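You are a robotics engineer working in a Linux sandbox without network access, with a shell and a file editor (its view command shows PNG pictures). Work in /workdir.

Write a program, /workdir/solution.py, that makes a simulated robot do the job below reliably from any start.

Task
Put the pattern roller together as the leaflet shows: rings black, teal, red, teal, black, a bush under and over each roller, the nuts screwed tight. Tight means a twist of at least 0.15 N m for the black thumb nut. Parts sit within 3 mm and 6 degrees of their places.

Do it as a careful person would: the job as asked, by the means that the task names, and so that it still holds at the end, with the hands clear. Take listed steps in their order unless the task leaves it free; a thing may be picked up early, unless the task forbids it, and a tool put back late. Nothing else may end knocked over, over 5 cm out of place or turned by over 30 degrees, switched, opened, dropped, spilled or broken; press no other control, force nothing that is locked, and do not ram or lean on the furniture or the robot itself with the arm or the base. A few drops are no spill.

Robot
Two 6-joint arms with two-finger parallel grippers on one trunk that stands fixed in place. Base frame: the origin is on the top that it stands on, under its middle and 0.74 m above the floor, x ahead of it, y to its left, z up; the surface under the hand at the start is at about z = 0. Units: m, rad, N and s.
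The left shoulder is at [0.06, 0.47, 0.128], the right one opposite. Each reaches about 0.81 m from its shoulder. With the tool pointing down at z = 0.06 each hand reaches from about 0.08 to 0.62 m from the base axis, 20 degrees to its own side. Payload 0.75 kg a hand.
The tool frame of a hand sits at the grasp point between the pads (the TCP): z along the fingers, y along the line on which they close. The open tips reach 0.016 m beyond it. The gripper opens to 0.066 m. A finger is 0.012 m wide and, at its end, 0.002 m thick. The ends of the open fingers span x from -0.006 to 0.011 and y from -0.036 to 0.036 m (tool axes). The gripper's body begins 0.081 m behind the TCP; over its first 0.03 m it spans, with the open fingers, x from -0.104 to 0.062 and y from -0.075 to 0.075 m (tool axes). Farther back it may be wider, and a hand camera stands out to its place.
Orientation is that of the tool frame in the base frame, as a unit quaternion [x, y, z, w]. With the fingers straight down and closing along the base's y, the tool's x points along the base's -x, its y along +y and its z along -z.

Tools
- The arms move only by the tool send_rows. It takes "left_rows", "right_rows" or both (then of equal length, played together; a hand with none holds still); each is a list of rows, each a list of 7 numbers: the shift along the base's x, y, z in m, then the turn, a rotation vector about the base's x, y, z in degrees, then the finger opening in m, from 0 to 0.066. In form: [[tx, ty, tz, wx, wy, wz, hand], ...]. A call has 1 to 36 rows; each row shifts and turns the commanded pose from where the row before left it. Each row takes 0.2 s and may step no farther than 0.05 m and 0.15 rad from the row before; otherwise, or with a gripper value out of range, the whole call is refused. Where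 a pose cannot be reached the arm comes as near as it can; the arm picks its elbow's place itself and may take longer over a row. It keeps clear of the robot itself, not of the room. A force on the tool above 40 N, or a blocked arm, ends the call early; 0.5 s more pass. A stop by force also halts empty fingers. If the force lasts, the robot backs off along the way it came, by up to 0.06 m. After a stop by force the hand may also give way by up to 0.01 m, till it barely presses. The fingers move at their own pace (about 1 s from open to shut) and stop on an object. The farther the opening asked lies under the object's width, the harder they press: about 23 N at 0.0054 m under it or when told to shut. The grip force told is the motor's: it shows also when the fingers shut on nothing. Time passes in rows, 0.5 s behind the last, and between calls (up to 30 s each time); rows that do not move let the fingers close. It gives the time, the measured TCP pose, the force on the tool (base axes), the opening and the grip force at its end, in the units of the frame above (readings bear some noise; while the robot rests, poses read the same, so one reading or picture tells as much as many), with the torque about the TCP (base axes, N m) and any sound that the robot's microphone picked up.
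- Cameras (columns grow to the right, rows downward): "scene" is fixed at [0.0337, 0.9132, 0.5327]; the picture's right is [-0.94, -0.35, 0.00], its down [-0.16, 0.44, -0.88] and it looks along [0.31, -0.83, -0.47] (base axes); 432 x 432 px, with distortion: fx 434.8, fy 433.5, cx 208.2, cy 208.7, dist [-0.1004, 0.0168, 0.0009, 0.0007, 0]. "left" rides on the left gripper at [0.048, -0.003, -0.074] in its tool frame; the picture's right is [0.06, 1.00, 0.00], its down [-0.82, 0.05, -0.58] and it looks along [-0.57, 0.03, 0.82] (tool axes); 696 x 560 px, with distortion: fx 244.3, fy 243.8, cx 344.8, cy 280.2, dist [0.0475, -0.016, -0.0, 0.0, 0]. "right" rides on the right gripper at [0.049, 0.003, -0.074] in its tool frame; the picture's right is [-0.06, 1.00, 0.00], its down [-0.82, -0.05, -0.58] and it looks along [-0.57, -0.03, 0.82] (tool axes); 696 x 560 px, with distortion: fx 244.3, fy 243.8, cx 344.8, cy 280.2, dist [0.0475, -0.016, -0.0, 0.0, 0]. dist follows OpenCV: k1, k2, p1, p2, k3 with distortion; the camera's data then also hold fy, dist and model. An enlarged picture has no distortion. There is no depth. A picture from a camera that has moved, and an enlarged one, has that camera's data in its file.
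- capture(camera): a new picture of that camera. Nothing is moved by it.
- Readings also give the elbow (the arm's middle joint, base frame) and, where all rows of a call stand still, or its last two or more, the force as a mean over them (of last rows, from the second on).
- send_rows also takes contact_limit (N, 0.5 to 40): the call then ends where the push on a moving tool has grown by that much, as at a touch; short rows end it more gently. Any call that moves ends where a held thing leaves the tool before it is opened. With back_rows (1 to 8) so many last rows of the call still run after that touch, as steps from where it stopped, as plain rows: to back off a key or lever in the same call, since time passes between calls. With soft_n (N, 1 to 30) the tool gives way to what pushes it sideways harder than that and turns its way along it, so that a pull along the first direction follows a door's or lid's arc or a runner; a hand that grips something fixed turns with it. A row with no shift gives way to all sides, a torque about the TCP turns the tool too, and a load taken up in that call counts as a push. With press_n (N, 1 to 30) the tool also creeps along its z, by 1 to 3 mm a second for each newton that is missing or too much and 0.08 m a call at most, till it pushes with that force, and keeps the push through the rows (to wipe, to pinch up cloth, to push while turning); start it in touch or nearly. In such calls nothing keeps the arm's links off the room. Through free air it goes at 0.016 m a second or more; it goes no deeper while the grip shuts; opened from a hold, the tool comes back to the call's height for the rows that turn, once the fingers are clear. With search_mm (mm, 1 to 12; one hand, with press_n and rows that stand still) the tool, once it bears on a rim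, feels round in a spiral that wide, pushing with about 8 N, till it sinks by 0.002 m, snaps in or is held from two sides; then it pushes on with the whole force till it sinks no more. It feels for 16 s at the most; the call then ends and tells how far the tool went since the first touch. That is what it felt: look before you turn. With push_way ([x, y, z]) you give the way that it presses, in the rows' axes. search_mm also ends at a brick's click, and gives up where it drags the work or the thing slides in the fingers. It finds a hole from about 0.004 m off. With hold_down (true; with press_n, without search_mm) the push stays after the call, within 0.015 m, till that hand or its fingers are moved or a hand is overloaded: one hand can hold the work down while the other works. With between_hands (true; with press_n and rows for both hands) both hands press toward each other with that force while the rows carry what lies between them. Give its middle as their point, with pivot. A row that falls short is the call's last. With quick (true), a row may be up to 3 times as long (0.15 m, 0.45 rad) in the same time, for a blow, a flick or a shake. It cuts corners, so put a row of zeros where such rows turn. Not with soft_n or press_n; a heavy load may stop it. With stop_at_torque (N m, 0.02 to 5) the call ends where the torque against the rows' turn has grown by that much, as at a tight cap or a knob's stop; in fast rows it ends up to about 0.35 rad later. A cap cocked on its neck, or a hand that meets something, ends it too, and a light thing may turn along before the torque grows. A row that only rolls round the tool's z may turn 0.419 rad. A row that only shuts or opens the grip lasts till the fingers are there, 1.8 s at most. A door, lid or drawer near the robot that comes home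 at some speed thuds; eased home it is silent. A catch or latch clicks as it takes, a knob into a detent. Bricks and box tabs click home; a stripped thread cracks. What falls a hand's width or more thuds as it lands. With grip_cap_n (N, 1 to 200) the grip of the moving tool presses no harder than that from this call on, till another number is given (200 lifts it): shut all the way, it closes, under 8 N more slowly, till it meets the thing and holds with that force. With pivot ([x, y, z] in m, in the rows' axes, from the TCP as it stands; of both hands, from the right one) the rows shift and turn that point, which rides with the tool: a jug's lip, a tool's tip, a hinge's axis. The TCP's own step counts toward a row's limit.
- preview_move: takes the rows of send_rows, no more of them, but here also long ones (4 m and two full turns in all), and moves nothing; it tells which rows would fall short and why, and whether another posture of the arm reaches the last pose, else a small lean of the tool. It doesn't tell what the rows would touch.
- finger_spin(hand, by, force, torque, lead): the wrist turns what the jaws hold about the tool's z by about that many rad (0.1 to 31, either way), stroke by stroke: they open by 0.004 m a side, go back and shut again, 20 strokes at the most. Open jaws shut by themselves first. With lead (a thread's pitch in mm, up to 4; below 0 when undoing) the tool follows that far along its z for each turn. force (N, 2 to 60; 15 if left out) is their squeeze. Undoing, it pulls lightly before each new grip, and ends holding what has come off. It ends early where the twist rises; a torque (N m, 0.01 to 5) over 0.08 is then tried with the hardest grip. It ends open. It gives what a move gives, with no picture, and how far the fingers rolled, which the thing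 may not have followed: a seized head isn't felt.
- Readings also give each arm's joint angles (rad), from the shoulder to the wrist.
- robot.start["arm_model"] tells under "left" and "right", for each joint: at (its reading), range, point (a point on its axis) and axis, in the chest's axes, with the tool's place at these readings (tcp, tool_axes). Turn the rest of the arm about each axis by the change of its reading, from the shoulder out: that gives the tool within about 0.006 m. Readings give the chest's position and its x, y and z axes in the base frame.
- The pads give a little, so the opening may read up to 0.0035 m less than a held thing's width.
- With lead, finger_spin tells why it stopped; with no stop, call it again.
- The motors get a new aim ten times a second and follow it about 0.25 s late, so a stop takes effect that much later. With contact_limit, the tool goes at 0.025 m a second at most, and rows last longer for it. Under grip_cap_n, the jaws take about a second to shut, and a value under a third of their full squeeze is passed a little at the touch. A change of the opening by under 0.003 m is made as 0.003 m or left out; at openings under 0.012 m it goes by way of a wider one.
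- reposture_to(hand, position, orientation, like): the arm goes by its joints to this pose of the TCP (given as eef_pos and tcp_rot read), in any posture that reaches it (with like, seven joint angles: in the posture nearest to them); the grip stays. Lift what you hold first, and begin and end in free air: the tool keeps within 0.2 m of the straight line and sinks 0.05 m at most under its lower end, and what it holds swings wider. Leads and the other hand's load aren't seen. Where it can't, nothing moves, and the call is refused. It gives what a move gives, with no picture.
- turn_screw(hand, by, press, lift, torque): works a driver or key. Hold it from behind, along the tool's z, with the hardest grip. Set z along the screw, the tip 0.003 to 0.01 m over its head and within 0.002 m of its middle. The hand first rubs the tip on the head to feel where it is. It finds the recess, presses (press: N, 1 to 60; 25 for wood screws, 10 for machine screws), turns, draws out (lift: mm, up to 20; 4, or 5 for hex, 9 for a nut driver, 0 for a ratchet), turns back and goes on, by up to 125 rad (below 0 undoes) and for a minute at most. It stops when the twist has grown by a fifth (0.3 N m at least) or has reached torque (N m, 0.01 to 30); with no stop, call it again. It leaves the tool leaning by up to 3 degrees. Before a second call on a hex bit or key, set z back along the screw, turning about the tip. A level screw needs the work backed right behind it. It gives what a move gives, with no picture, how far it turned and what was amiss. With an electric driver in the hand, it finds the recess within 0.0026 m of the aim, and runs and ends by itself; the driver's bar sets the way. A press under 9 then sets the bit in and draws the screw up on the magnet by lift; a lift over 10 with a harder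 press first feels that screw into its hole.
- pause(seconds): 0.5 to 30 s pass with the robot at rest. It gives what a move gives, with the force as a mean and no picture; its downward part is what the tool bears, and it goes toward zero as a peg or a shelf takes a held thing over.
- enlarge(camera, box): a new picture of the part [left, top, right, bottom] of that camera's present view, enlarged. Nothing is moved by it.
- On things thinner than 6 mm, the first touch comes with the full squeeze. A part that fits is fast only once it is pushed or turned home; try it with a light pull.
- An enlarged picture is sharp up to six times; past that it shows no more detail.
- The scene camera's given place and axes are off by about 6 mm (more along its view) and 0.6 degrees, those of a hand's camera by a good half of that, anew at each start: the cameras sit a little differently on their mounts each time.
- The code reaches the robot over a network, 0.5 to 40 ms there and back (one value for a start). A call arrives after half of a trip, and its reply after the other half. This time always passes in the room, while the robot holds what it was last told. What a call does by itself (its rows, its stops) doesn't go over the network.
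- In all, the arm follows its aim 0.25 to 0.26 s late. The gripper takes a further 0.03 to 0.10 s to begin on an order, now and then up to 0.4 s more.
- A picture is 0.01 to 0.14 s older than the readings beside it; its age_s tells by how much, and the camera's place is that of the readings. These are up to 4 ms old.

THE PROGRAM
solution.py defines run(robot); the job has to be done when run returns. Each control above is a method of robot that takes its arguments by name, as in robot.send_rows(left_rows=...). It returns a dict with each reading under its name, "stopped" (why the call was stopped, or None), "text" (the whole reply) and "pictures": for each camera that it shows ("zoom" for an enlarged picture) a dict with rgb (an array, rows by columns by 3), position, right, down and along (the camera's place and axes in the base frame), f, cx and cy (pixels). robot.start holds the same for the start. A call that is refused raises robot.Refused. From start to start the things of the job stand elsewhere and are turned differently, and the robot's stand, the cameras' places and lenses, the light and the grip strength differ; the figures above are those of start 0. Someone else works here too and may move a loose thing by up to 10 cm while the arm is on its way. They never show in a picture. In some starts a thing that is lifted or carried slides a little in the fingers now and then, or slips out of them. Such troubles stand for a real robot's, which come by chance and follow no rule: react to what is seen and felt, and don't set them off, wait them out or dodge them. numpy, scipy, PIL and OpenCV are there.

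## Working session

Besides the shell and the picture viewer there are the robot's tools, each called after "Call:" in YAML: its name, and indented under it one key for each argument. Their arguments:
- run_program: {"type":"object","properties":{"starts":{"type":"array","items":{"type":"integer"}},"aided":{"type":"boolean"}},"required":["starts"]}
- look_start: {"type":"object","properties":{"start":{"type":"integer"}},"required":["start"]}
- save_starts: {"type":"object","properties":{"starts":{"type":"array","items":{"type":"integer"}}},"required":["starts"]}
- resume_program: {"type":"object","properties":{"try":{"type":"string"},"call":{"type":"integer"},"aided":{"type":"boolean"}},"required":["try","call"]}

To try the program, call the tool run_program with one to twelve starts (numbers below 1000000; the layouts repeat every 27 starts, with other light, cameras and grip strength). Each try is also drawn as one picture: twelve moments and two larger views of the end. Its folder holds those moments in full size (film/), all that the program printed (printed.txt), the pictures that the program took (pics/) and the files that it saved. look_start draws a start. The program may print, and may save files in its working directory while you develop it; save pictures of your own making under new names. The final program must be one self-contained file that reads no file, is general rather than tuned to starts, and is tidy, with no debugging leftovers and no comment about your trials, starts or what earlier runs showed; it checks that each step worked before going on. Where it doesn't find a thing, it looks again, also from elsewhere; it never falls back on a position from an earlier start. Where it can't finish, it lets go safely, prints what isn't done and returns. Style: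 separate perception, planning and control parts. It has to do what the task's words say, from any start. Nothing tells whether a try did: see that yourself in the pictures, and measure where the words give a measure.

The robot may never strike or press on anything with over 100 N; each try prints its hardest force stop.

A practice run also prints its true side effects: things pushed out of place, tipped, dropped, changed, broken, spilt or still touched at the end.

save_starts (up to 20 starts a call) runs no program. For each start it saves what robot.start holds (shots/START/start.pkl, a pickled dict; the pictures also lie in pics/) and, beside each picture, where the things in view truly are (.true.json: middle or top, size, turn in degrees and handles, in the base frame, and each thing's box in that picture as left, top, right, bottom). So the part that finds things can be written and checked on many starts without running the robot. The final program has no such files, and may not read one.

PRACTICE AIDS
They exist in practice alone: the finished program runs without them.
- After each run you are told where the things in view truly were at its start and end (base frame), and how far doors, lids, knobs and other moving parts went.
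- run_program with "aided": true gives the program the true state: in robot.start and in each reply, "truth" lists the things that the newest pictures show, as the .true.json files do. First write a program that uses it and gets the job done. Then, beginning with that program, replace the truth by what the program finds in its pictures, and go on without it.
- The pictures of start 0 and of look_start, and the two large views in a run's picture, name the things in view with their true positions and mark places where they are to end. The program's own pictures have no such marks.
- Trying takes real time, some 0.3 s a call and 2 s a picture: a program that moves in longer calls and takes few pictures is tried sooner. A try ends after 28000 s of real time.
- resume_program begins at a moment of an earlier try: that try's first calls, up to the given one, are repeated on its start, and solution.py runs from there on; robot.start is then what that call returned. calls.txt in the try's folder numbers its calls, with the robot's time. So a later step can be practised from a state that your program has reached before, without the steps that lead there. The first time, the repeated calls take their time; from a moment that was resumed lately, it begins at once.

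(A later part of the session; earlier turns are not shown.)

```bash
cd /workdir; sed -n '/== thumb nut middle/,$p' runs/031_start152/out.txt | cut -c1-220 | head -120
```

```text
 982 p133 == thumb nut middle rod
 982 p133 step 14 call 656 cpu 71
 994 p135 examine thumb nut [(0.56, 0), (0.56, 1), (0.43, 135), (0.4, 133), (0.4, 78)] [ 177.1 -431.1   26.5]
 998 p137 examine thumb nut [(0.66, 1), (0.66, 1), (0.66, 1), (0.49, 82), (0.47, 76)] [ 177.3 -430.4   26.2]
 998 p137 restage right (0, 0.0) True [-120.  -40.   24.] 0.060 [-0.2  0.  -1. ]
1001 p138 before 0.66 110 [0.3 0.1 0.2] [0.1 0.4 3.2]
1004 p138 at part [ 0.  -0.  -0.6]
1005 p138 grip 23.10 30.10
1006 p139 held 0.72 70 [ 0.2 -0.1  1.7] [-0.   0.5 -0.1]
1013 p141 held 0.77 71 [-0.3 -0.1  0.7] [ 0.3  0.2 -0.2]
1018 p141 left [ 2.3 -1.7 -2.1]
1031 p143 examine thumb nut [(0.79, 0), (0.78, 0), (0.61, 74), (0.55, 72), (0.54, 130)] [-119.1  -39.6   27.2]
1035 p145 examine thumb nut [(0.81, 1), (0.81, 1), (0.81, 0), (0.58, 68), (0.51, 84)] [-119.4  -40.5   25.3]
1035 p145 plan left 0.020 [ 0.  0. -1.] 0.037 0.022
1040 p146 before 0.71 110 [ 0.1 -0.3  1. ] [ 0.4 -0.1 -0.6]
1043 p146 at part [-0.6 -0.1  0.9]
1044 p146 grip 22.30 29.40
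1045 p147 held 0.67 67 [-1.6  0.1  1.1] [ 1.  -0.1 -0. ]
1049 p149 held 0.40 98 [-0.2  0.1  0.6] [-1.5  0.7 -0.2]
1049 p149 cage 0.43 29 [ 0.1 -1.6 -0.6] [-0.1 -0.   0. ]
1052 p149 settled 0.39 [-0.1  0.1 -0.3]
1054 p149 on stud [0.2 0.  8.8] -2.57
1058 p149 started [-3.  -0.7 10.8] 0.13
1068 p149 at nut 0.32 0.14 [-0.  -0.1  0.1]
1072 p149 turned 0 0.14 [-2] 2.80 20.20 [-1.1  1.  11. ]
1082 p149 at nut 1.21 -1.77 [ 0.2  0.4 -1.8]
1083 p149 turned 1 0.094 [-2] -2.80 5.00 [0.3 0.9 7.2]
thumb nut, middle rod: the thumb nut isn't on its stud
1106 p154 examine thumb nut [(0.47, 144), (0.47, 151), (0.46, 149), (0.46, 148), (0.3, 78)] [ 48.3 -15.2  23.5]
1112 p156 examine thumb nut [(0.68, 145), (0.68, 145), (0.68, 145), (0.68, 145), (0.68, 145)] [ 49.6 -13.9  26.1]
thumb nut, middle rod: the thumb nut can't be gripped where it lies
1117 p158 examine thumb nut [(0.63, 143), (0.62, 142), (0.62, 144), (0.36, 147), (0.36, 145)] [ 49.7 -13.7  25.8]
1120 p160 examine thumb nut [(0.77, 145), (0.76, 145), (0.76, 145), (0.76, 145), (0.76, 145)] [ 49.5 -13.9  26.4]
thumb nut, middle rod: the thumb nut can't be gripped where it lies
1125 p162 examine thumb nut [(0.63, 144), (0.63, 144), (0.62, 143), (0.59, 146), (0.36, 148)] [ 50.  -13.9  26.3]
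1127 p164 examine thumb nut [(0.77, 145), (0.77, 145), (0.77, 145), (0.77, 145), (0.76, 145)] [ 49.7 -14.3  26.5]
thumb nut, middle rod: the thumb nut can't be gripped where it lies
1131 p166 examine thumb nut [(0.91, 145), (0.9, 145), (0.9, 145), (0.65, 67), (0.6, 129)] [ 49.5 -14.2  26.7]
1137 p168 examine thumb nut [(0.69, 144), (0.69, 144), (0.69, 144), (0.68, 144), (0.68, 147)] [ 48.3 -15.3  23.4]
thumb nut, middle rod: the thumb nut can't be gripped where it lies
1141 p170 examine thumb nut [(0.49, 145), (0.49, 145), (0.49, 145), (0.47, 148), (0.47, 149)] [ 48.6 -15.3  23.2]
1147 p172 examine thumb nut [(0.69, 145), (0.69, 145), (0.69, 145), (0.69, 145), (0.69, 145)] [ 49.3 -14.1  26.3]
thumb nut, middle rod: the thumb nut can't be gripped where it lies
1152 p174 examine thumb nut [(0.9, 145), (0.9, 145), (0.9, 145), (0.66, 66), (0.61, 130)] [ 49.4 -14.   26.4]
1157 p176 examine thumb nut [(0.69, 144), (0.69, 144), (0.69, 145), (0.69, 145), (0.68, 147)] [ 49.6 -14.5  25. ]
thumb nut, middle rod: the thumb nut can't be gripped where it lies
1162 p178 examine thumb nut [(0.49, 144), (0.49, 144), (0.46, 146), (0.46, 149), (0.31, 89)] [ 49.3 -14.6  24.1]
1168 p180 examine thumb nut [(0.7, 145), (0.7, 145), (0.7, 145), (0.69, 145), (0.69, 145)] [ 49.4 -14.3  26.2]
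thumb nut, middle rod: the thumb nut can't be gripped where it lies
1173 p182 examine thumb nut [(0.64, 144), (0.63, 144), (0.63, 144), (0.59, 145), (0.37, 148)] [ 50.1 -13.7  26.9]
1175 p184 examine thumb nut [(0.77, 145), (0.77, 145), (0.76, 145), (0.76, 145), (0.76, 145)] [ 49.5 -14.   26.1]
thumb nut, middle rod: the thumb nut can't be gripped where it lies
1179 p186 examine thumb nut [(0.91, 145), (0.9, 145), (0.9, 145), (0.66, 67), (0.61, 147)] [ 49.5 -14.4  26.6]
1185 p188 examine thumb nut [(0.69, 144), (0.69, 144), (0.69, 143), (0.69, 141), (0.68, 146)] [ 49.7 -14.5  25.1]
thumb nut, middle rod: the thumb nut can't be gripped where it lies
1189 p190 examine thumb nut [(0.48, 144), (0.48, 144), (0.48, 146), (0.46, 148), (0.46, 145)] [ 49.2 -14.9  23.9]
1195 p192 examine thumb nut [(0.69, 145), (0.69, 145), (0.69, 145), (0.69, 145), (0.69, 145)] [ 49.6 -14.4  26.1]
thumb nut, middle rod: the thumb nut can't be gripped where it lies
1200 p194 examine thumb nut [(0.9, 145), (0.9, 145), (0.9, 145), (0.63, 67), (0.6, 130)] [ 49.2 -14.2  26.6]
1206 p196 examine thumb nut [(0.69, 144), (0.69, 144), (0.69, 144), (0.69, 144), (0.68, 147)] [ 49.  -15.2  23.3]
thumb nut, middle rod: the thumb nut can't be gripped where it lies
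Traceback (most recent call last):
  File "/workdir/dev/lab.py", line 68, in run
    try: f(job)
         ~^^^^^
  File "solution.py", line 5, in main
    try: job.clear_round_cage(); job.do(STEPS)
                                 ~~~~~~^^^^^^^
  File "/workdir/src/60_job.py", line 517, in do
    self.do_step(*step)
    ~~~~~~~~~~~~^^^^^^^
  File "/workdir/dev/lab.py", line 54, in _do_step
    return _ds(s,*step)
  File "/workdir/src/60_job.py", line 500, in do_step
    raise Trouble(f"the {shape.name} isn't on the {STUD_NAMES[stud]}")
lab.Trouble: the thumb nut isn't on the middle rod
1215 p196 end cpu 117
```

```bash
cd /workdir; cat src/60_job.py
```

```text
# ======================================================================================
# Control: the two arms at the bench
# ======================================================================================

class Workplace:
    """Moves the arms about among the things and keeps the map of them up to date."""

    FIRST_LOOKS = [(0.33, 0.16, 0), (0.28, 0.08, 40), (0.36, 0.1, -40), (0.25, 0.25, -30)]
    TOUR = [((-0.05, 0.14, 0.24), -40, 0), ((0.02, 0.16, 0.22), 40, -10), ((-0.03, 0.06, 0.22), -90, 15), ((0.08, 0.2, 0.2), 90, -10)]
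    SPOTS = np.array([(x, y, 0.03) for x in np.arange(-0.22, 0.25, 0.04) for y in np.arange(-0.5, 0.48, 0.04)
                      if LEAFLET.distance(np.array([x, y, 0.03])) > 0.01 and JIG.distance(np.array([x, y, 0.03])) > 0.01])

    def __init__(self, robot):
        self.link, self.scene = Link(robot), Scene()
        self.hands = [Hand(self.link, side) for side in ("left", "right")]
        self.parked = set()

    def other(self, hand):
        return self.hands[hand is self.hands[0]]

    def holder(self):
        return next((hand for hand in self.hands if hand.load), None)

    def note_lost(self, shape, place):
        """Marks where to begin the search for a part."""
        self.scene.loose.append(Part(shape, resting(shape, place, np.eye(3)), 0.0))

    def park_posture(self, hand):
        return hand.chain.solve(pose((0.25, math.copysign(0.44, hand.chain.shoulder[1]), 0.28), DOWN))

    def other_arm(self, hand):
        """The other arm where it waits while this one works."""
        return arm_solids(self.other(hand).model, self.park_posture(self.other(hand)))

    def space(self, hand, opening=0.0):
        load = load_clusters(hand.load.shape, hand.load.T) if hand.load else ()
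        return Space(hand.model, self.scene.solids() + self.other_arm(hand), max(opening, hand.width), load)

    def travel(self, hand, goal, opening=None):
        self.park(self.other(hand))
        self.parked.discard(hand)
        if opening is not None and abs(opening - hand.opening) > 2 * MM and self.space(hand, opening).room([hand.q])[0] > 5 * MM:
            hand.grip(opening)
        hand.swing_to(self.space(hand).route(hand.q, goal))
        if opening is not None and abs(opening - hand.opening) > 2 * MM:
            hand.grip(opening)

    def park(self, hand):
        if hand not in self.parked:
            hand.swing_to(self.space(hand).route(hand.q, self.park_posture(hand)))
            self.parked.add(hand)

    def look(self, hand, points=None, **options):
        view = hand.look(points, **options)
        view.screens = self.other_arm(hand) + trunk_solids(hand.model)
        if hand.load:
            view.screens += [Placed(solid, hand.model.tool(view.q)) for solid in hand.load.solids]
        return view

    def look_round(self, hand, others=()):
        """Takes a whole picture, and corrects the arm's model and the map by it."""
        view, held = self.look(hand), [hand.load] if hand.load else []
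        if register(view, self.scene.screens(view, bench=False)):
            self.scene.review(view)
            for shape in KIT:
                if self.scene.lacking(shape, held) > 0:
                    self.scene.discover(shape, [view], others, held)
            self.scene.tidy(held)
        return view

    def get_bearings(self):
        """Finds the bench with each hand's camera, learns how the arms truly move, and maps the parts."""
        for hand in self.hands:
            hand.swing_to([self.park_posture(hand)], WIDE_OPEN)
            self.parked.add(hand)
        views = []
        for hand in self.hands:
            own = self.find_bench_with(hand)
            side = math.copysign(1, hand.chain.shoulder[1])
            for (x, y, z), yaw, pitch in self.TOUR:
                hand.swing_to([hand.posture(pose((x, side * (y + 0.04) - 0.04, z), tool_axes(side * yaw * DEG, pitch * DEG)))])
                own.append(hand.look())
                register(own[-1])
            for view in self.sweep(hand, Hand.look, own):
                register(view)
            hand.model.mount = find_mount(own, hand.told_mount)
            hand.model.restart(hand.model.stand)
            views += [view for view in own if register(view)]
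            hand.swing_to([self.park_posture(hand)])
        for view in views:
            view.screens = self.other_arm(view.hand) + trunk_solids(view.hand.model)
        for shape in KIT:
            self.scene.discover(shape, views)

    def find_bench_with(self, hand):
        side, views = math.copysign(1, hand.chain.shoulder[1]), [hand.first_view]
        for x, y, yaw in self.FIRST_LOOKS:
            hand.swing_to([hand.posture(pose((x, side * y, 0.24), tool_axes(side * yaw * DEG)))])
            views.append(hand.look())
            hand.model.mount = find_mount(views, hand.told_mount)
            views[-1].T = hand.model.camera(views[-1].q)
            bench = find_bench(views[-1])
            if bench:
                hand.model.restart(inverse(pose(bench.T[:3, 3] * (1, 1, 0), about_z(math.atan2(bench.T[1, 0], bench.T[0, 0])))))
                register(views[-1])
                return views[-1:]
        raise Trouble("the bench with the cage wasn't found")

    def sweep(self, hand, look, views):
        """Looks over a hand's side of the bench till all of it has been seen twice. Yields each new view."""
        side = math.copysign(1, hand.chain.shoulder[1])
        spots = self.SPOTS[side * (self.SPOTS[:, 1] + 0.04) > -0.05]
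        seen = sum((well_seen(view, spots) for view in views), np.zeros(len(spots)))
        for _ in range(8):
            wanted = np.array([1, 0.3, 0])[np.minimum(seen, 2).astype(int)]
            space = Space(hand.model, self.scene.solids(), WIDE_OPEN)
            q, clear = survey_posture(space, hand.q, spots, wanted, self.scene.screens(), hand.lens)
            if q is None or wanted @ clear < 2.5:
                return
            hand.swing_to(space.route(hand.q, q), WIDE_OPEN)
            seen += clear
            views.append(look(hand))
            yield views[-1]

    def search(self, shape, hands):
        """Looks over the bench again until a part of this shape turns up."""
        for hand in hands:
            self.travel(hand, self.park_posture(hand), WIDE_OPEN)
            views = []
            for _ in self.sweep(hand, lambda hand: self.look_round(hand, views), views):
                if self.scene.trusted(shape):
                    return
        raise Trouble(f"no {shape.name} was found")

    def examine(self, hand, part):
        """Looks at a part from near by, and from another side if its attitude is in doubt."""
        shape, views, guesses = part.shape, [], [part.T]
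        distance = 0.05 + 0.35 * np.ptp(shape.corners, axis=0).max()
        for _ in range(3):
            screens, eyes = self.scene.screens(without=part), [view.eye for view in views]
            self.travel(hand, viewpoint(self.space(hand, WIDE_OPEN), hand.q, part.points, screens, distance, eyes), WIDE_OPEN)
            self.look_round(hand)
            if part.merit == 0:
                break
            views.append(self.look(hand, part.points, finest=shape.finest))
            fits = likeliest_poses(views, shape, guesses, self.scene.screens(views[-1], part))
            note("examine", shape.name, [(round(fit.score, 2), round(tilt_of(shape, fit.T) / DEG)) for fit in fits[:5]], fits and fits[0].T[:3, 3] / MM)
            if not fits or worth(fits[0]) < 0.3:
                break
            if worth(fits[0]) > (1.0 if shape is NUT else 0.65, 0.56, 0.48)[len(views) - 1]:
                part.T, part.merit = above_ground(shape, fits[0].T, views[-1].eye), worth(fits[0])
                return
            guesses = [fit.T for fit in fits[:3]]
        part.merit = 0.0
        raise Trouble(f"the {shape.name} isn't where it was")

    def measure_load(self, hand, view=None):
        """Finds how the part lies in the fingers."""
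        part = hand.load
        if not hand.has_load:
            raise Trouble(f"the {part.shape.name} has slipped out of the fingers")
        view = view or self.look(hand, apply(hand.tool, part.points), finest=part.shape.finest)
        fit = fit_held(view, part.shape, part.T)
        note("held", round(fit.score, 2), fit.count, gap(part.T, fit.T)[:3] / MM, gap(part.T, fit.T)[3:] / DEG)
        if worth(fit) < 0.3:
            raise Trouble(f"the {part.shape.name} can't be made out in the fingers")
        part.T = fit.T

    def take(self, hand, part, pick):
        """Goes to a part, looks once more, grips it and lifts it."""
        to_tool = inverse(pick.hold.held)
        part.T = part.T @ pick.symmetry
        T = part.T @ to_tool
        part.tried.append(T)
        self.travel(hand, hand.posture(shifted(T, -pick.back * T[:3, 2])), pick.opening)
        view = self.look(hand, part.points, finest=part.shape.finest)
        fit = fit_part([view], part.shape, part.T, 2.5 * MM, self.scene.screens(view, part), 1 * MM, tip=0.02)
        note("before", round(fit.score, 2), fit.count, gap(part.T, fit.T)[:3] / MM, gap(part.T, fit.T)[3:] / DEG)
        if worth(fit) < 0.4:
            raise Trouble(f"the {part.shape.name} isn't where it was")
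        part.T = above_ground(part.shape, fit.T, view.eye)
        T = part.T @ to_tool
        hand.settle(shifted(T, -pick.back * T[:3, 2]), 1 * MM, T[:3, 2], PAD)
        hand.slide(T)
        note("at part", (T[:3, :3].T @ gap(T, hand.tool)[:3]) / MM)
        hand.held_width = hand.grip(0)
        note("grip", hand.width / MM, hand.reading("finger_force"))
        if abs(hand.width - pick.hold.width) > 6 * MM:
            hand.grip(pick.opening)
            hand.slide(shifted(T, -pick.back * T[:3, 2]))
            raise Trouble(f"the fingers missed the {part.shape.name}")
        self.scene.loose.remove(part)
        way_up = part.T[:3, 2] * np.sign(part.T[2, 2]) if lift_of(part) > 0.03 else EZ
        lifted = shifted(T, lift_of(part) * way_up)
        hand.load, part.T, part.failures, part.tried = part, inverse(hand.tool) @ part.T, 0, []
        part.T[1, 3] = pick.hold.held[1, 3]
        hand.slide(lifted)
        self.measure_load(hand)

    def plan_put(self, hand, seat):
        hold = Hold(hand.load.T, hand.width, 0.0)
        return plan_put(hand.model, self.scene.solids() + self.other_arm(hand), hold, seat, hand.q, slack=0.02)

    def let_go(self, hand, T, rise, parts):
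        """Opens the fingers, notes the part among these and goes straight up to so far above T."""
        part, hand.load = hand.load, None
        part.T = hand.tool @ part.T
        parts.append(part)
        hand.grip(hand.held_width + LET_GO + 2 * MM)
        hand.slide(shifted(T, rise * EZ))
        note("left", gap(shifted(T, rise * EZ), hand.tool)[:3] / MM)
        return part

    def put_down(self, hand, seats):
        """Puts the held part on the first of these seats on the board that the arm can manage."""
        for seat in seats:
            put = self.plan_put(hand, seat)
            if put:
                self.travel(hand, hand.posture(shifted(put.pose @ inverse(hand.load.T), seat.hover * EZ)))
                self.look_round(hand)
                self.measure_load(hand)
                T = put.pose @ inverse(hand.load.T)
                hand.settle(shifted(T, seat.hover * EZ), 3 * MM)
                hand.slide(shifted(T, put.release * EZ))
                part = self.let_go(hand, T, seat.hover, self.scene.loose)
                part.T = resting(part.shape, put.pose[:3, 3], put.pose[:3, :3] if tilt_of(part.shape, put.pose) > 0.6 else np.eye(3))
                return
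        raise Trouble(f"there is nowhere to put the {hand.load.shape.name} down")

    def set_aside(self, hand):
        """Puts the held part down on the board, upright if it can."""
        part = hand.load
        spots = free_spots(self.scene, part, [hand.model])
        ways = [LYING] if part.shape is HANDLE else [UPRIGHT, LYING]
        self.put_down(hand, [board_seat(part.shape, spot, tilts) for tilts in ways for spot in spots[:4]])


# ======================================================================================
# The job
# ======================================================================================

def stacked(stud, bottom, *shapes):
    levels = bottom + np.cumsum([0] + [shape.height for shape in shapes])
    return [(shape, stud, level) for shape, level in zip(shapes, levels)]


ROLLER_BOTTOM, ROLLER_TOP = CAGE_FLOOR + BUSH.height, CAGE_FLOOR + BUSH.height + FOAM.height
STEPS = [(BUSH, END_ROD, CAGE_FLOOR), (BUSH, MIDDLE_ROD, CAGE_FLOOR),
         *stacked(END_ROD, ROLLER_BOTTOM, BLACK_RING, TEAL_RING, RED_RING, TEAL_RING, BLACK_RING),
         (FOAM, MIDDLE_ROD, ROLLER_BOTTOM), (BUSH, END_ROD, ROLLER_TOP), (BUSH, MIDDLE_ROD, ROLLER_TOP),
         (HANDLE, POST, CAGE_FLOOR), (PLATE, MIDDLE_ROD, SHOULDER),
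         *[(NUT, stud, SHOULDER + PLATE.height) for stud in (POST, END_ROD, MIDDLE_ROD)]]
WRIST_END, FINGERTIPS, TIGHT = 2.8, 16 * MM * EZ, 0.15
NUT_OPENING, ABOVE_NUT = NUT.width + 13 * MM, 15 * MM * EZ
STUD_NAMES = {END_ROD: "end rod", MIDDLE_ROD: "middle rod", POST: "square post"}


class Job(Workplace):
    steps_done = 0

    def plan(self, hand, part, seat):
        choice = [SPINNING_HOLD] if part.shape is NUT and seat.stud is not None else None
        return plan_transfer(hand.model, self.scene, self.other_arm(hand), part, seat, hand.q, choice)

    def best_plan(self, part, seat):
        plans = [(self.plan(hand, part, seat), hand) for hand in self.hands]
        return min((plan for plan in plans if plan[0]), key=lambda plan: plan[0].cost + 0.15 * (plan[1] in self.parked), default=None)

    def nearest_hands(self, place):
        return sorted(self.hands, key=lambda hand: norm(hand.model.links(hand.q)[0] - place))

    def fetch(self, shape, seat):
        """Takes a part so that it can go on its seat, setting it down elsewhere first if need be. Returns the hand."""
        for _ in range(4):
            if not self.scene.trusted(shape):
                self.search(shape, self.nearest_hands(next((part.place for part in self.scene.loose if part.shape is shape), EY)))
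            options = [(part, self.best_plan(part, seat)) for part in self.scene.trusted(shape)]
            part, plan = min(options, key=lambda option: option[0].failures + 0.6 * (option[1] is None)
                             + 2 * max(0.0, 0.65 - option[0].merit) + norm(option[0].place))
            part.failures += 1
            self.examine(plan[1] if plan else self.nearest_hands(part.place)[0], part)
            plan = self.best_plan(part, seat)
            if plan:
                note("plan", plan[1].side, round(plan[0].cost, 2), plan[0].hold.held[:3, 2], plan[0].opening, plan[0].back)
                self.take(plan[1], part, plan[0])
                return plan[1]
            self.restage(part, seat)
        raise Trouble(f"no {shape.name} could be taken the right way")

    def restage(self, part, seat):
        """Moves a part to where it can be taken the right way, or at least turns it a step toward upright."""
        stages = [(LYING, False)] if part.shape is HANDLE else [(UPRIGHT, True), (UPRIGHT, False), (LYING, False)]
        for (tilts, last), hand in itertools.product(stages, self.nearest_hands(part.place)):
            spots = free_spots(self.scene, part, [each.model for each in (self.hands if last else [hand])])
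            seats = [board_seat(part.shape, spot, tilts) for spot in spots if not last or self.can_finish_from(part, spot, seat)]
            for k, stage in enumerate(seats[:3]):
                pick = self.plan(hand, part, stage)
                if pick:
                    note("restage", hand.side, tilts[0], last, stage.poses[0][0][:3, 3] / MM, round(pick.cost, 2), pick.hold.held[:3, 2])
                    self.take(hand, part, pick)
                    self.put_down(hand, seats[k:])
                    part.failures = -1
                    return
        raise Trouble(f"the {part.shape.name} can't be gripped where it lies")

    def clear_round_cage(self):
        """Moves away the parts that the rollers would shut in."""
        seats = [(shape, stud_seat(shape, stud, bottom)) for shape, stud, bottom in STEPS]
        rollers = [solid for shape, seat in seats if shape in (*RINGS, FOAM) for solid in Part(shape, seat.poses[0][0]).solids]
        for part in [part for part in self.scene.loose if JIG.distance(part.place) < 0.08 and part.shape not in (PLATE, HANDLE)]:
            if not any(plan_pick(hand.model, self.scene.solids() + rollers, part, hold, hand.q, 5 * MM)
                       for hold in holds(part.shape) for hand in self.hands):
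                with contextlib.suppress(Trouble):
                    self.examine(self.nearest_hands(part.place)[0], part)
                    self.restage(part, dict(seats)[part.shape])

    def can_finish_from(self, part, spot, seat):
        was, part.T = part.T, resting(part.shape, spot, np.eye(3))
        plan = self.best_plan(part, seat)
        part.T = was
        return plan is not None

    def line_up(self, hand, seat):
        """Brings the held part over its stud by sight. Returns the tool's pose at the seat, and the put."""
        part, put = hand.load, self.plan_put(hand, seat)
        if put is None:
            raise Trouble(f"the {part.shape.name} is held so that it can't go on")
        over = shifted(put.pose @ inverse(part.T), seat.hover * EZ)
        self.travel(hand, inspection_posture(self.space(hand), over, seat.stud, part.solids, hand.present_lens()))
        self.look_round(hand)
        tip = np.array([(0, seat.stud, z) for z in (SHOULDER - 0.01, TIP)])
        view = self.look(hand, np.vstack([tip, apply(hand.tool, part.points)]), finest=0.8 * part.shape.finest)
        self.measure_load(hand, view)
        view.screens = [Placed(solid, hand.model.tool(view.q)) for solid in part.solids]
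        cage = fit_cage(view, self.scene.screens(view, bench=False))
        note("cage", round(cage.score, 2), cage.count, (apply(cage.T, tip[1]) - tip[1]) / MM, turn_vector(cage.T[:3, :3]) / DEG)
        T = (cage.T if worth(cage) > 0.3 else pose()) @ put.pose @ inverse(part.T)
        if hand.tool[2, 3] < T[2, 3] + seat.hover - 5 * MM:
            self.travel(hand, hand.posture(shifted(T, (seat.hover + 6 * MM) * EZ)))
        off = hand.settle(shifted(T, seat.hover * EZ), 0.5 * MM, point=apply(part.T, -part.shape.height / 2 * EZ))
        note("settled", off / MM, gap(shifted(T, seat.hover * EZ), hand.tool)[3:] / DEG)
        return T, put

    def feel_down(self, hand, T, rise):
        """Lowers the tool to so far above T; where the part catches, rubs it in. Returns T, moved to where it went in."""
        for attempt in range(7):
            if attempt:
                hand.rub(shifted(T, (rise + short - 4.5 * MM) * EZ), (2.2 + 0.3 * attempt) * MM, np.array([0, 90]) * DEG + 0.6 * attempt)
            hand.slide(shifted(T, rise * EZ), 4 * MM)
            off = hand.tool[:3, 3] - T[:3, 3]
            short = off[2] - rise
            note("down", (off - rise * EZ) / MM, hand.reading("wrist_force"))
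            if short < 4.5 * MM:
                return shifted(T, off * (0.7, 0.7, 0)) if attempt else T
        raise Trouble(f"the {hand.load.shape.name} didn't go on")

    def slide_home(self, hand, T, release):
        """Lowers a threaded part in stages to so far above T. Where it binds, lines up anew by how it lies in the fingers."""
        for _ in range(10):
            rise = max(release, hand.tool[2, 3] - T[2, 3] - 25 * MM)
            hand.slide(shifted(T, rise * EZ), 10 * MM)
            short = hand.tool[2, 3] - T[2, 3] - rise
            note("seat", gap(shifted(T, rise * EZ), hand.tool)[:3] / MM, hand.reading("wrist_force"), rise / MM)
            if short > 9 * MM:
                hand.slide(shifted(T, (rise + short + 3 * MM) * EZ))
                goal = T @ hand.load.T
                self.measure_load(hand)
                T = goal @ inverse(hand.load.T)
            elif rise == release:
                if short > 3 * MM:
                    hand.slide(shifted(T, (rise - short) * EZ))
                break
        return T

    def thread_on(self, hand, seat):
        T, put = self.line_up(hand, seat)
        past_tip = seat.hover - 16 * MM
        try:
            for rise in [past_tip] * int(past_tip > seat.entered + 4 * MM) + [seat.entered]:
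                T = self.feel_down(hand, T, rise)
        except Trouble:
            if hand.has_load:
                hand.slide(shifted(T, (seat.hover + 6 * MM) * EZ))
                raise
        if hand.has_load and put.release < seat.entered:
            with contextlib.suppress(Trouble):
                T = self.slide_home(hand, T, put.release)
        self.let_go(hand, T, seat.hover, self.scene.mounted).T = put.pose

    def check_seated(self, hand, part):
        """Makes sure that a part sits where it belongs, if need be from other sides."""
        eyes = []
        for _ in range(3):
            if eyes:
                screens = self.scene.screens(without=part)
                self.travel(hand, viewpoint(self.space(hand, WIDE_OPEN), hand.q, part.points, screens, 0.08, eyes), WIDE_OPEN)
                self.look_round(hand)
            view = self.look(hand, part.points, finest=part.shape.finest)
            eyes.append(view.eye)
            fit = fit_part([view], part.shape, part.T, 2.5 * MM, self.scene.screens(view, part), tip=0.03)
            off = fit.T[:3, 3] - part.place - 1.5 * MM * EZ
            note("seated", round(fit.score, 2), fit.count, gap(part.T, fit.T)[:3] / MM, gap(part.T, fit.T)[3:] / DEG)
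            if worth(fit) > 0.45 and norm(off) < 4 * MM:
                return
        self.give_up_on(part)
        raise Trouble(f"the {part.shape.name} isn't on its seat")

    def give_up_on(self, part):
        self.scene.mounted.remove(part)
        self.note_lost(part.shape, part.place)

    def start_nut(self, hand, seat):
        """Presses the held nut on its stud and gives it the first turn. Returns the middle of its seat."""
        T, put = self.line_up(hand, seat)
        part, foot = hand.load, apply(T @ hand.load.T, -NUT.height / 2 * EZ)
        hand.slide(shifted(T, 2 * MM * EZ), 3 * MM)
        note("on stud", (apply(hand.tool @ part.T, -NUT.height / 2 * EZ) - foot) / MM, hand.q[5])
        hand.load, part.T = None, put.pose
        self.scene.mounted.append(part)
        try:
            twist = hand.roll(WRIST_END, 0.25)
            note("started", (apply(hand.tool, FINGERTIPS) - foot) / MM, twist)
        finally:
            self.leave_nut(hand)
        return foot

    def leave_nut(self, hand):
        hand.grip(NUT_OPENING)
        hand.slide(shifted(hand.model.tool(hand.wish), ABOVE_NUT))

    def return_to_nut(self, hand, part):
        """Brings the open fingers over a nut that is on its stud. Returns the middle of its seat."""
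        foot = part.place - NUT.height / 2 * EZ
        poses = [pose(foot + FINGERTIPS + ABOVE_NUT + 10 * MM * EZ, R @ DOWN) for R in BEARINGS]
        postures = [q for q in map(hand.model.solve, poses) if q is not None]
        if not postures:
            raise Trouble(f"the {hand.side} hand can't reach the nut")
        self.travel(hand, min(postures, key=lambda q: abs(q[5] + WRIST_END)), NUT_OPENING)
        self.look_round(hand)
        view = self.look(hand, part.points, finest=NUT.finest)
        fit = fit_part([view], NUT, shifted(part.T, 4 * MM * EZ), 3 * MM, self.scene.screens(view, part), tip=0.05)
        note("nut again", round(fit.score, 2), fit.count, gap(part.T, fit.T)[:3] / MM)
        return foot + (fit.T[:3, 3] - part.place) * (0.5, 0.5, 0) * (worth(fit) > 0.4)

    def grip_nut(self, hand, tips):
        """From above a nut, grips it with the fingertips at this point."""
        R = hand.model.tool(hand.wish)[:3, :3]
        T = pose(tips + FINGERTIPS, swing(R[:, 2], -EZ) @ R)
        off = hand.settle(shifted(T, ABOVE_NUT), 1.2 * MM)
        hand.slide(T)
        short = hand.tool[2, 3] - T[2, 3]
        if short > 1.5 * MM:
            hand.slide(shifted(T, (0.5 * MM - min(short, 5 * MM)) * EZ))
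        note("at nut", off / MM, short / MM, (apply(hand.tool, FINGERTIPS) - tips) / MM)
        return abs(hand.grip(0) - NUT.width) < 6 * MM

    def tighten(self, hand, part, foot, quick_strokes):
        """Turns a nut stroke by stroke, after the quick ones in short steps, till it holds well against the twist asked."""
        free, twists = [], [0.0]
        for stroke in range(12):
            free.append(hand.roll(-WRIST_END))
            quick_strokes *= twists[-1] < 0.8 * TIGHT
            try:
                if not self.grip_nut(hand, foot + (7 + max(0, quick_strokes - stroke)) * MM * EZ):
                    self.give_up_on(part)
                    raise Trouble("the thumb nut isn't on its stud")
                twists = [0.0] * 10
                while hand.wish[5] < WRIST_END:
                    step = 2 * WRIST_END if stroke < quick_strokes else 0.4 if twists[-1] < 0.5 * TIGHT else 0.1
                    twists.append(hand.roll(min(WRIST_END, hand.wish[5] + step)) - np.median(free))
                    highest = sorted(twists[-10:])
                    if np.mean(highest[-3:]) > 1.65 * TIGHT or np.mean(highest[-7:]) > 1.4 * TIGHT:
                        return
            finally:
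                note("turned", stroke, free[-1], (np.array(twists[10:]) * 100).astype(int), hand.wish[5], hand.width / MM, (apply(hand.tool, FINGERTIPS) - foot) / MM)
                self.leave_nut(hand)
        raise Trouble("the thumb nut doesn't get tight")

    def screw_on(self, hand, seat, started):
        foot = self.return_to_nut(hand, self.scene.mounted[-1]) if started else self.start_nut(hand, seat)
        self.tighten(hand, self.scene.mounted[-1], foot, 0 if started else 3)

    def do_step(self, shape, stud, bottom):
        seat, before, hand = stud_seat(shape, stud, bottom), len(self.scene.mounted), None
        for _ in range(12):
            try:
                started = len(self.scene.mounted) > before
                if not started:
                    hand = self.holder() or self.fetch(shape, seat)
                if shape is NUT:
                    self.screw_on(hand, seat, started)
                elif not started:
                    self.thread_on(hand, seat)
                return self.check_seated(hand, self.scene.mounted[-1])
            except Trouble as trouble:
                print(f"{shape.name}, {STUD_NAMES[stud]}: {trouble}")
                self.recover()
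        raise Trouble(f"the {shape.name} isn't on the {STUD_NAMES[stud]}")

    def recover(self):
        """Notes a part that has left the fingers, and sets one down that has failed twice as it is held."""
        hand = self.holder()
        if hand and not hand.has_load:
            self.note_lost(hand.load.shape, hand.tool[:3, 3])
            hand.load = None
        elif hand:
            hand.load.failures += 1
            if hand.load.failures > 1:
                with contextlib.suppress(Trouble):
                    self.set_aside(hand)

    def do(self, steps):
        for step in steps:
            note("==", step[0].name, STUD_NAMES[step[1]])
            self.do_step(*step)
            self.steps_done += 1

    def withdraw(self):
        """Sets down what is still held, and takes both hands clear."""
        for hand in sorted(self.hands, key=lambda hand: hand in self.parked):
            for action in (self.set_aside,) * bool(hand.load and hand.has_load) + (self.park,):
                try:
                    action(hand)
                except Trouble as trouble:
                    print(f"Withdrawing the {hand.side} hand: {trouble}")


def run(robot):
    job = Job(robot)
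    try:
        job.get_bearings()
        job.clear_round_cage()
        job.do(STEPS)
        print("The pattern roller is assembled.")
    except Trouble as trouble:
        missing = ", ".join(f"{shape.name} ({STUD_NAMES[stud]})" for shape, stud, _ in STEPS[job.steps_done:])
        print(f"Stopped because {trouble}. Not done: {missing}.")
    job.withdraw()
```

```bash
cd /workdir; cat src/50_control.py src/00_head.py
```

```text
# ======================================================================================
# Control: one arm with its gripper and camera
# ======================================================================================

class Link:
    """The robot, with its newest readings."""

    def __init__(self, robot):
        self.robot, self.readings = robot, dict(robot.start)

    def call(self, name, **arguments):
        try:
            reply = getattr(self.robot, name)(**arguments)
        except self.robot.Refused as refusal:
            raise Trouble(f"{name} was refused: {refusal}")
        self.readings.update({key: value for key, value in reply.items() if key != "pictures"})
        return reply


class Hand:
    """The joints are soft, so their aims have to lead them by what friction and weight take."""

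    FRICTION = np.array([0.005, 0.010, 0.009, 0.003, 0.003, 0.0065])
    SAG_PER_LEVER = np.array([0, 0.035, 0.010, 0.05, 0.02, 0])
    RUN_UP = np.array([0.010, 0.012, 0.016, 0.02, 0.025, 0.03])

    def __init__(self, link, side):
        self.link, self.side = link, side
        start = link.robot.start
        self.chain = Chain(start["arm_model"][side], np.array(start["chest position"]))
        self.told_mount = inverse(self.told) @ View(start["pictures"][side]).told
        self.model = Kinematics(self.chain, self.told_mount)
        self.first_view = self.view_of(start["pictures"][side])
        self.lens = copy.copy(self.first_view)
        self.opening, self.load, self.held_width = WIDE_OPEN, None, 0.0
        self.forget_aim()

    def reading(self, name):
        return self.link.readings[f"{self.side}_{name}"]

    @property
    def told(self):
        return pose(self.reading("eef_pos"), Rotation.from_quat(self.reading("tcp_rot")).as_matrix())

    @property
    def width(self):
        return self.reading("width")

    @property
    def has_load(self):
        return self.load is not None and self.width > 0.6 * self.held_width

    def joints_at(self, told):
        read = np.array(self.reading("joint angles"))[MOVING_JOINTS] * self.chain.signs
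        q = self.chain.solve(told, read)
        return q if q is not None and np.abs(q - read).max() < 0.15 else read

    @property
    def q(self):
        return self.joints_at(self.told)

    @property
    def tool(self):
        return self.model.tool(self.q)

    def aim_for(self, q):
        points, axes = self.chain.axes(q)
        levers = (axes * np.cross(apply(self.chain.forward(q), (0, 0, -0.11)) - points, EZ)).sum(1)
        return nudged(self.chain.forward(q + self.FRICTION * self.heading + self.SAG_PER_LEVER * levers), self.bias)

    def forget_aim(self):
        """After a stop the robot aims at about where it stands."""
        self.wish, self.heading, self.bias = self.q, np.zeros(6), np.zeros(6)
        self.aim, self.aim_known = self.aim_for(self.wish), False

    def fix_aim(self):
        """In free air, tells the robot its aim outright. Where it refuses, the next chance is taken."""
        if not self.aim_known:
            with contextlib.suppress(Trouble):
                self.link.call("reposture_to", hand=self.side, position=self.aim[:3, 3].tolist(), like=list(self.reading("joint angles")),
                               orientation=Rotation.from_matrix(self.aim[:3, :3]).as_quat().tolist())
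                self.aim_known = True

    def trim(self, gain):
        """At rest in free air, takes up what the arm still lags behind."""
        self.wish = self.q
        self.bias = self.bias + gain * gap(self.aim_for(self.wish), self.aim)

    def send(self, postures, opening=None, **options):
        """Plays a row for each posture (None: stand still), more for a long step. Tells whether all were played."""
        self.opening = self.opening if opening is None else float(np.clip(opening, 0, WIDE_OPEN))
        steps = []
        for q in postures:
            step = np.zeros(6)
            if q is not None:
                self.heading, self.wish = np.clip(self.heading + (q - self.wish) / 0.001, -1, 1), q
                step = gap(self.aim, self.aim_for(q))
                self.aim = nudged(self.aim, step)
            count = 1 + int(max(norm(step[:3]) / 0.049, norm(step[3:]) / 0.148))
            steps += [step / count] * count
        return self.play(steps, **options)

    def play(self, steps, **options):
        for first in range(0, len(steps), 36):
            rows = [[*map(float, step[:3]), *map(float, step[3:] / DEG), self.opening] for step in steps[first:first + 36]]
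            reply = self.link.call("send_rows", **{f"{self.side}_rows": rows}, **options)
            if reply["stopped"] or any("out of reach" in key for key in reply):
                self.forget_aim()
                return False
        return True

    def roll(self, to, pace=0.41):
        """Turns the last joint to an angle. Returns the torque that holds against that turn at the end."""
        by = to - self.wish[5]
        count, step = 1 + int(abs(by) / pace), np.r_[0, 0, 0, by * self.aim[:3, 2]]
        self.aim, self.wish = nudged(self.aim, step), np.r_[self.wish[:5], to]
        if not self.play([step / count] * count):
            raise Trouble(f"the {self.side} wrist was held up: {self.link.readings['stopped'] or 'out of reach'}")
        return -math.copysign(1, by) * float(self.told[:3, 2] @ self.reading("torque"))

    def move(self, postures, opening=None, **options):
        if not self.send(postures, opening, **options):
            raise Trouble(f"the {self.side} arm was held up: {self.link.readings['stopped'] or 'out of reach'}")

    def grip(self, opening, **options):
        self.send([None], opening, **options)
        return self.width

    def posture(self, T):
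        q = self.model.solve(T, slack=0.035)
        if q is None:
            raise Trouble(f"the {self.side} hand can't reach there")
        return q

    def straight(self, start, end, step):
        """Postures along a straight way between two tool poses."""
        way = gap(start, end)
        count = 1 + int(max(norm(way[:3]), 0.3 * norm(way[3:])) / step)
        return [self.posture(nudged(start, way * (i + 1) / count)) for i in range(count)]

    def swing_to(self, stops, opening=None):
        """Goes by way of these postures, pausing at each."""
        postures = []
        for a, b in zip([self.q, *stops], stops):
            postures += [*way_through([a, b], 0.04), None]
        self.move(postures, opening)
        self.fix_aim()
        self.trim(0.5)

    def slide(self, T, step=8 * MM, **options):
        """Goes straight on to T."""
        self.move(self.straight(self.model.tool(self.wish), T, step) + [None], **options)

    def rub(self, T, reach, bearings):
        """Strokes to and fro through T, level, along each of these bearings."""
        strokes = [shifted(T, share * reach * about_z(bearing)[:, 0]) for bearing in bearings for share in (1, 1, 0.3, -0.3, -1, -1, 0)]
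        self.move([self.posture(there) for there in strokes] + [None])

    def settle(self, T, tolerance, way=-EZ, point=(0, 0, 0), tries=7):
        """Comes to rest at T along the way given, so that friction holds every joint back alike each time.
        Returns how far off the tool's point has stayed, across that way."""
        q = self.posture(T)
        change = self.posture(shifted(T, 4 * MM * way)) - q
        signs = np.where(np.abs(change) > 3e-4, np.sign(change), np.sign(q - self.q + 1e-9))
        for attempt in range(tries):
            self.move([q - signs * self.RUN_UP * share for share in (1, 1, 0.5, 0)] + [None])
            miss = apply(self.tool, point) - apply(T, point)
            across = norm(miss - (miss @ way) * way)
            if across < tolerance * (1 + 0.15 * attempt) and abs(miss @ way) < 2 * MM + tolerance:
                break
            self.trim(1.0 if attempt == 0 else 0.6)
        self.wish = q
        return across

    def look(self, points=None, finest=0.15 * MM):
        """A picture: the whole one, or one enlarged to show these points with pixels no finer than that."""
        zoom = 1.0
        if points is not None:
            self.lens.T = self.model.camera(self.q)
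            uv, pixel = np.clip(self.lens.project(points), 0, self.lens.size), self.lens.pixel_size(points.mean(0))
            zoom = min(pixel / finest, *(self.lens.size / (np.ptp(uv, axis=0) + 24 * MM / pixel)))
        if zoom < 1.2:
            picture = self.link.call("capture", camera=self.side)["pictures"][self.side]
        else:
            half = self.lens.size / zoom / 2
            middle = np.clip((uv.min(0) + uv.max(0)) / 2, half, self.lens.size - half)
            box = [int(v) for v in (*(middle - half), *(middle + half))]
            picture = self.link.call("enlarge", camera=self.side, box=box)["pictures"]["zoom"]
        return self.view_of(picture)

    def present_lens(self):
        """The lens with what the fingers hide at their present opening."""
        lens = copy.copy(self.lens)
        lens.T, lens.free = self.model.mount, np.ones_like(lens.free)
        Fingers(self.width).mask(lens, pose())
        return lens

    def view_of(self, picture):
        view = View(picture)
        view.hand, view.opening = self, self.width
        view.q = self.joints_at(view.told @ inverse(self.told_mount))
        view.T = self.model.camera(view.q)
        Fingers(view.opening).mask(view, self.model.tool(view.q))
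        return view
"""Assembles the pattern roller: bushes, rings, foam roller, handle, side plate and thumb nuts."""
import os

os.environ.setdefault("OPENBLAS_NUM_THREADS", "1")

import contextlib
import copy
import functools
import itertools
import math
from collections import namedtuple

import cv2
import numpy as np
from scipy.spatial.transform import Rotation

cv2.setNumThreads(1)

MM = 0.001
DEG = math.pi / 180
EX, EY, EZ = np.eye(3)


class Trouble(Exception):
    """A step did not work out."""


# ======================================================================================
# Geometry
# ======================================================================================

def unit(v):
    v = np.asarray(v, float)
    return v / np.maximum(np.linalg.norm(v, axis=-1, keepdims=True), 1e-12)


def norm(v):
    return float(np.linalg.norm(v))


def cross(a, b):
    return np.array([a[1] * b[2] - a[2] * b[1], a[2] * b[0] - a[0] * b[2], a[0] * b[1] - a[1] * b[0]])


def skew(v):
    return np.array([[0, -v[2], v[1]], [v[2], 0, -v[0]], [-v[1], v[0], 0]])


def turn(v):
    """Rotation matrix of a rotation vector."""
    return cv2.Rodrigues(np.asarray(v, float))[0]


def turn_vector(R):
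    """Rotation vector of a rotation matrix."""
    v = np.array([R[2, 1] - R[1, 2], R[0, 2] - R[2, 0], R[1, 0] - R[0, 1]]) / 2
    sine, cosine = norm(v), (np.trace(R) - 1) / 2
    if cosine < -0.99:
        return Rotation.from_matrix(R).as_rotvec()
    return v if sine < 1e-9 else v * math.atan2(sine, cosine) / sine


def angle(a, b):
    return math.atan2(norm(cross(a, b)), float(np.dot(a, b)))


def swing(a, b):
    """Shortest rotation that takes direction a to direction b."""
    axis = cross(a, b)
    if norm(axis) < 1e-9:
        axis = cross(a, EX if abs(unit(a)[0]) < 0.9 else EY)
    return turn(unit(axis) * angle(a, b))


def pose(p=(0, 0, 0), R=None):
    T = np.eye(4)
    T[:3, 3] = p
    if R is not None:
        T[:3, :3] = R
    return T


def inverse(T):
    return pose(-T[:3, :3].T @ T[:3, 3], T[:3, :3].T)


def apply(T, X):
    return np.asarray(X, float) @ T[:3, :3].T + T[:3, 3]


def shifted(T, d):
    return pose(T[:3, 3] + d, T[:3, :3])


def nudged(T, x, pivot=None):
    """T shifted by x[:3] and turned by x[3:] about the pivot, both in the outer frame's axes."""
    pivot = T[:3, 3] if pivot is None else pivot
    R = turn(x[3:])
    return pose(R @ (T[:3, 3] - pivot) + pivot + x[:3], R @ T[:3, :3])


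def gap(A, B):
    """Shift and turn that take pose A to pose B."""
    return np.r_[B[:3, 3] - A[:3, 3], turn_vector(B[:3, :3] @ A[:3, :3].T)]


def spread(shift, rotation):
    """Information matrix of a pose known to within these deviations."""
    return np.diag(1 / np.r_[np.broadcast_to(shift, 3), np.broadcast_to(rotation, 3)] ** 2)


class Cylinder:
    """Solid cylinder along z."""

    def __init__(self, radius, z0, z1, x=0.0, y=0.0):
        self.radius, self.half = radius, (z1 - z0) / 2
        self.centre, self.reach = np.array([x, y, (z0 + z1) / 2]), math.hypot(radius, self.half)

    def distance(self, X):
        d = X - self.centre
        a, b = np.hypot(d[..., 0], d[..., 1]) - self.radius, np.abs(d[..., 2]) - self.half
        return np.hypot(np.maximum(a, 0), np.maximum(b, 0)) + np.minimum(np.maximum(a, b), 0)

    def blocks(self, eye, X, grow):
        """Which of the sight lines from the eye to the points X pass through it."""
        o, d = eye - self.centre, X - eye
        a = d[:, 0] ** 2 + d[:, 1] ** 2 + 1e-15
        b = (d[:, 0] * o[0] + d[:, 1] * o[1]) / a
        disc = b * b - (o[0] ** 2 + o[1] ** 2 - (self.radius + grow) ** 2) / a
        root = np.sqrt(np.maximum(disc, 0))
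        dz = np.where(np.abs(d[:, 2]) < 1e-12, 1e-12, d[:, 2])
        t0, t1 = (-self.half - grow - o[2]) / dz, (self.half + grow - o[2]) / dz
        enter, leave = np.maximum(-b - root, np.minimum(t0, t1)), np.minimum(-b + root, np.maximum(t0, t1))
        return (disc > 0) & (np.maximum(enter, 0) < np.minimum(leave, 1))

    def surface(self, step):
        a = np.linspace(0, 2 * math.pi, max(6, int(2 * math.pi * self.radius / step)), endpoint=False)
        rim = np.c_[np.cos(a), np.sin(a), 0 * a] * self.radius
        levels = np.linspace(-self.half, self.half, 2 + int(2 * self.half / step))
        return np.vstack([rim + z * EZ for z in levels] + [EZ * self.half, -EZ * self.half]) + self.centre


class Box:
    def __init__(self, low, high):
        self.centre, self.half = np.add(high, low) / 2, np.subtract(high, low) / 2
        self.reach = norm(self.half)

    def distance(self, X):
        d = np.abs(X - self.centre) - self.half
        return np.linalg.norm(np.maximum(d, 0), axis=-1) + np.minimum(d.max(-1), 0)

    def blocks(self, eye, X, grow):
        o, d = eye - self.centre, X - eye
        d = np.where(np.abs(d) < 1e-12, 1e-12, d)
        t0, t1 = (-self.half - grow - o) / d, (self.half + grow - o) / d
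        return np.maximum(np.minimum(t0, t1).max(1), 0) < np.minimum(np.maximum(t0, t1).min(1), 1)

    def surface(self, step):
        axes = [np.linspace(-h, h, 2 + int(2 * h / step)) for h in self.half]
        X = np.stack(np.meshgrid(*axes), -1).reshape(-1, 3)
        return X[(np.abs(X) > self.half - 1e-9).any(1)] + self.centre


class Placed:
    """A solid with a pose of its own."""

    def __init__(self, solid, T):
        self.solid, self.T, self.back = solid, T, inverse(T)
        self.centre, self.reach = apply(T, solid.centre), solid.reach

    def distance(self, X):
        return self.solid.distance(apply(self.back, X))

    def blocks(self, eye, X, grow):
        return self.solid.blocks(apply(self.back, eye), apply(self.back, X), grow)

    def surface(self, step):
        return apply(self.T, self.solid.surface(step))


def rod_between(a, b, radius):
    return Placed(Cylinder(radius, -radius, norm(b - a) + radius), pose(a, swing(EZ, b - a)))
```

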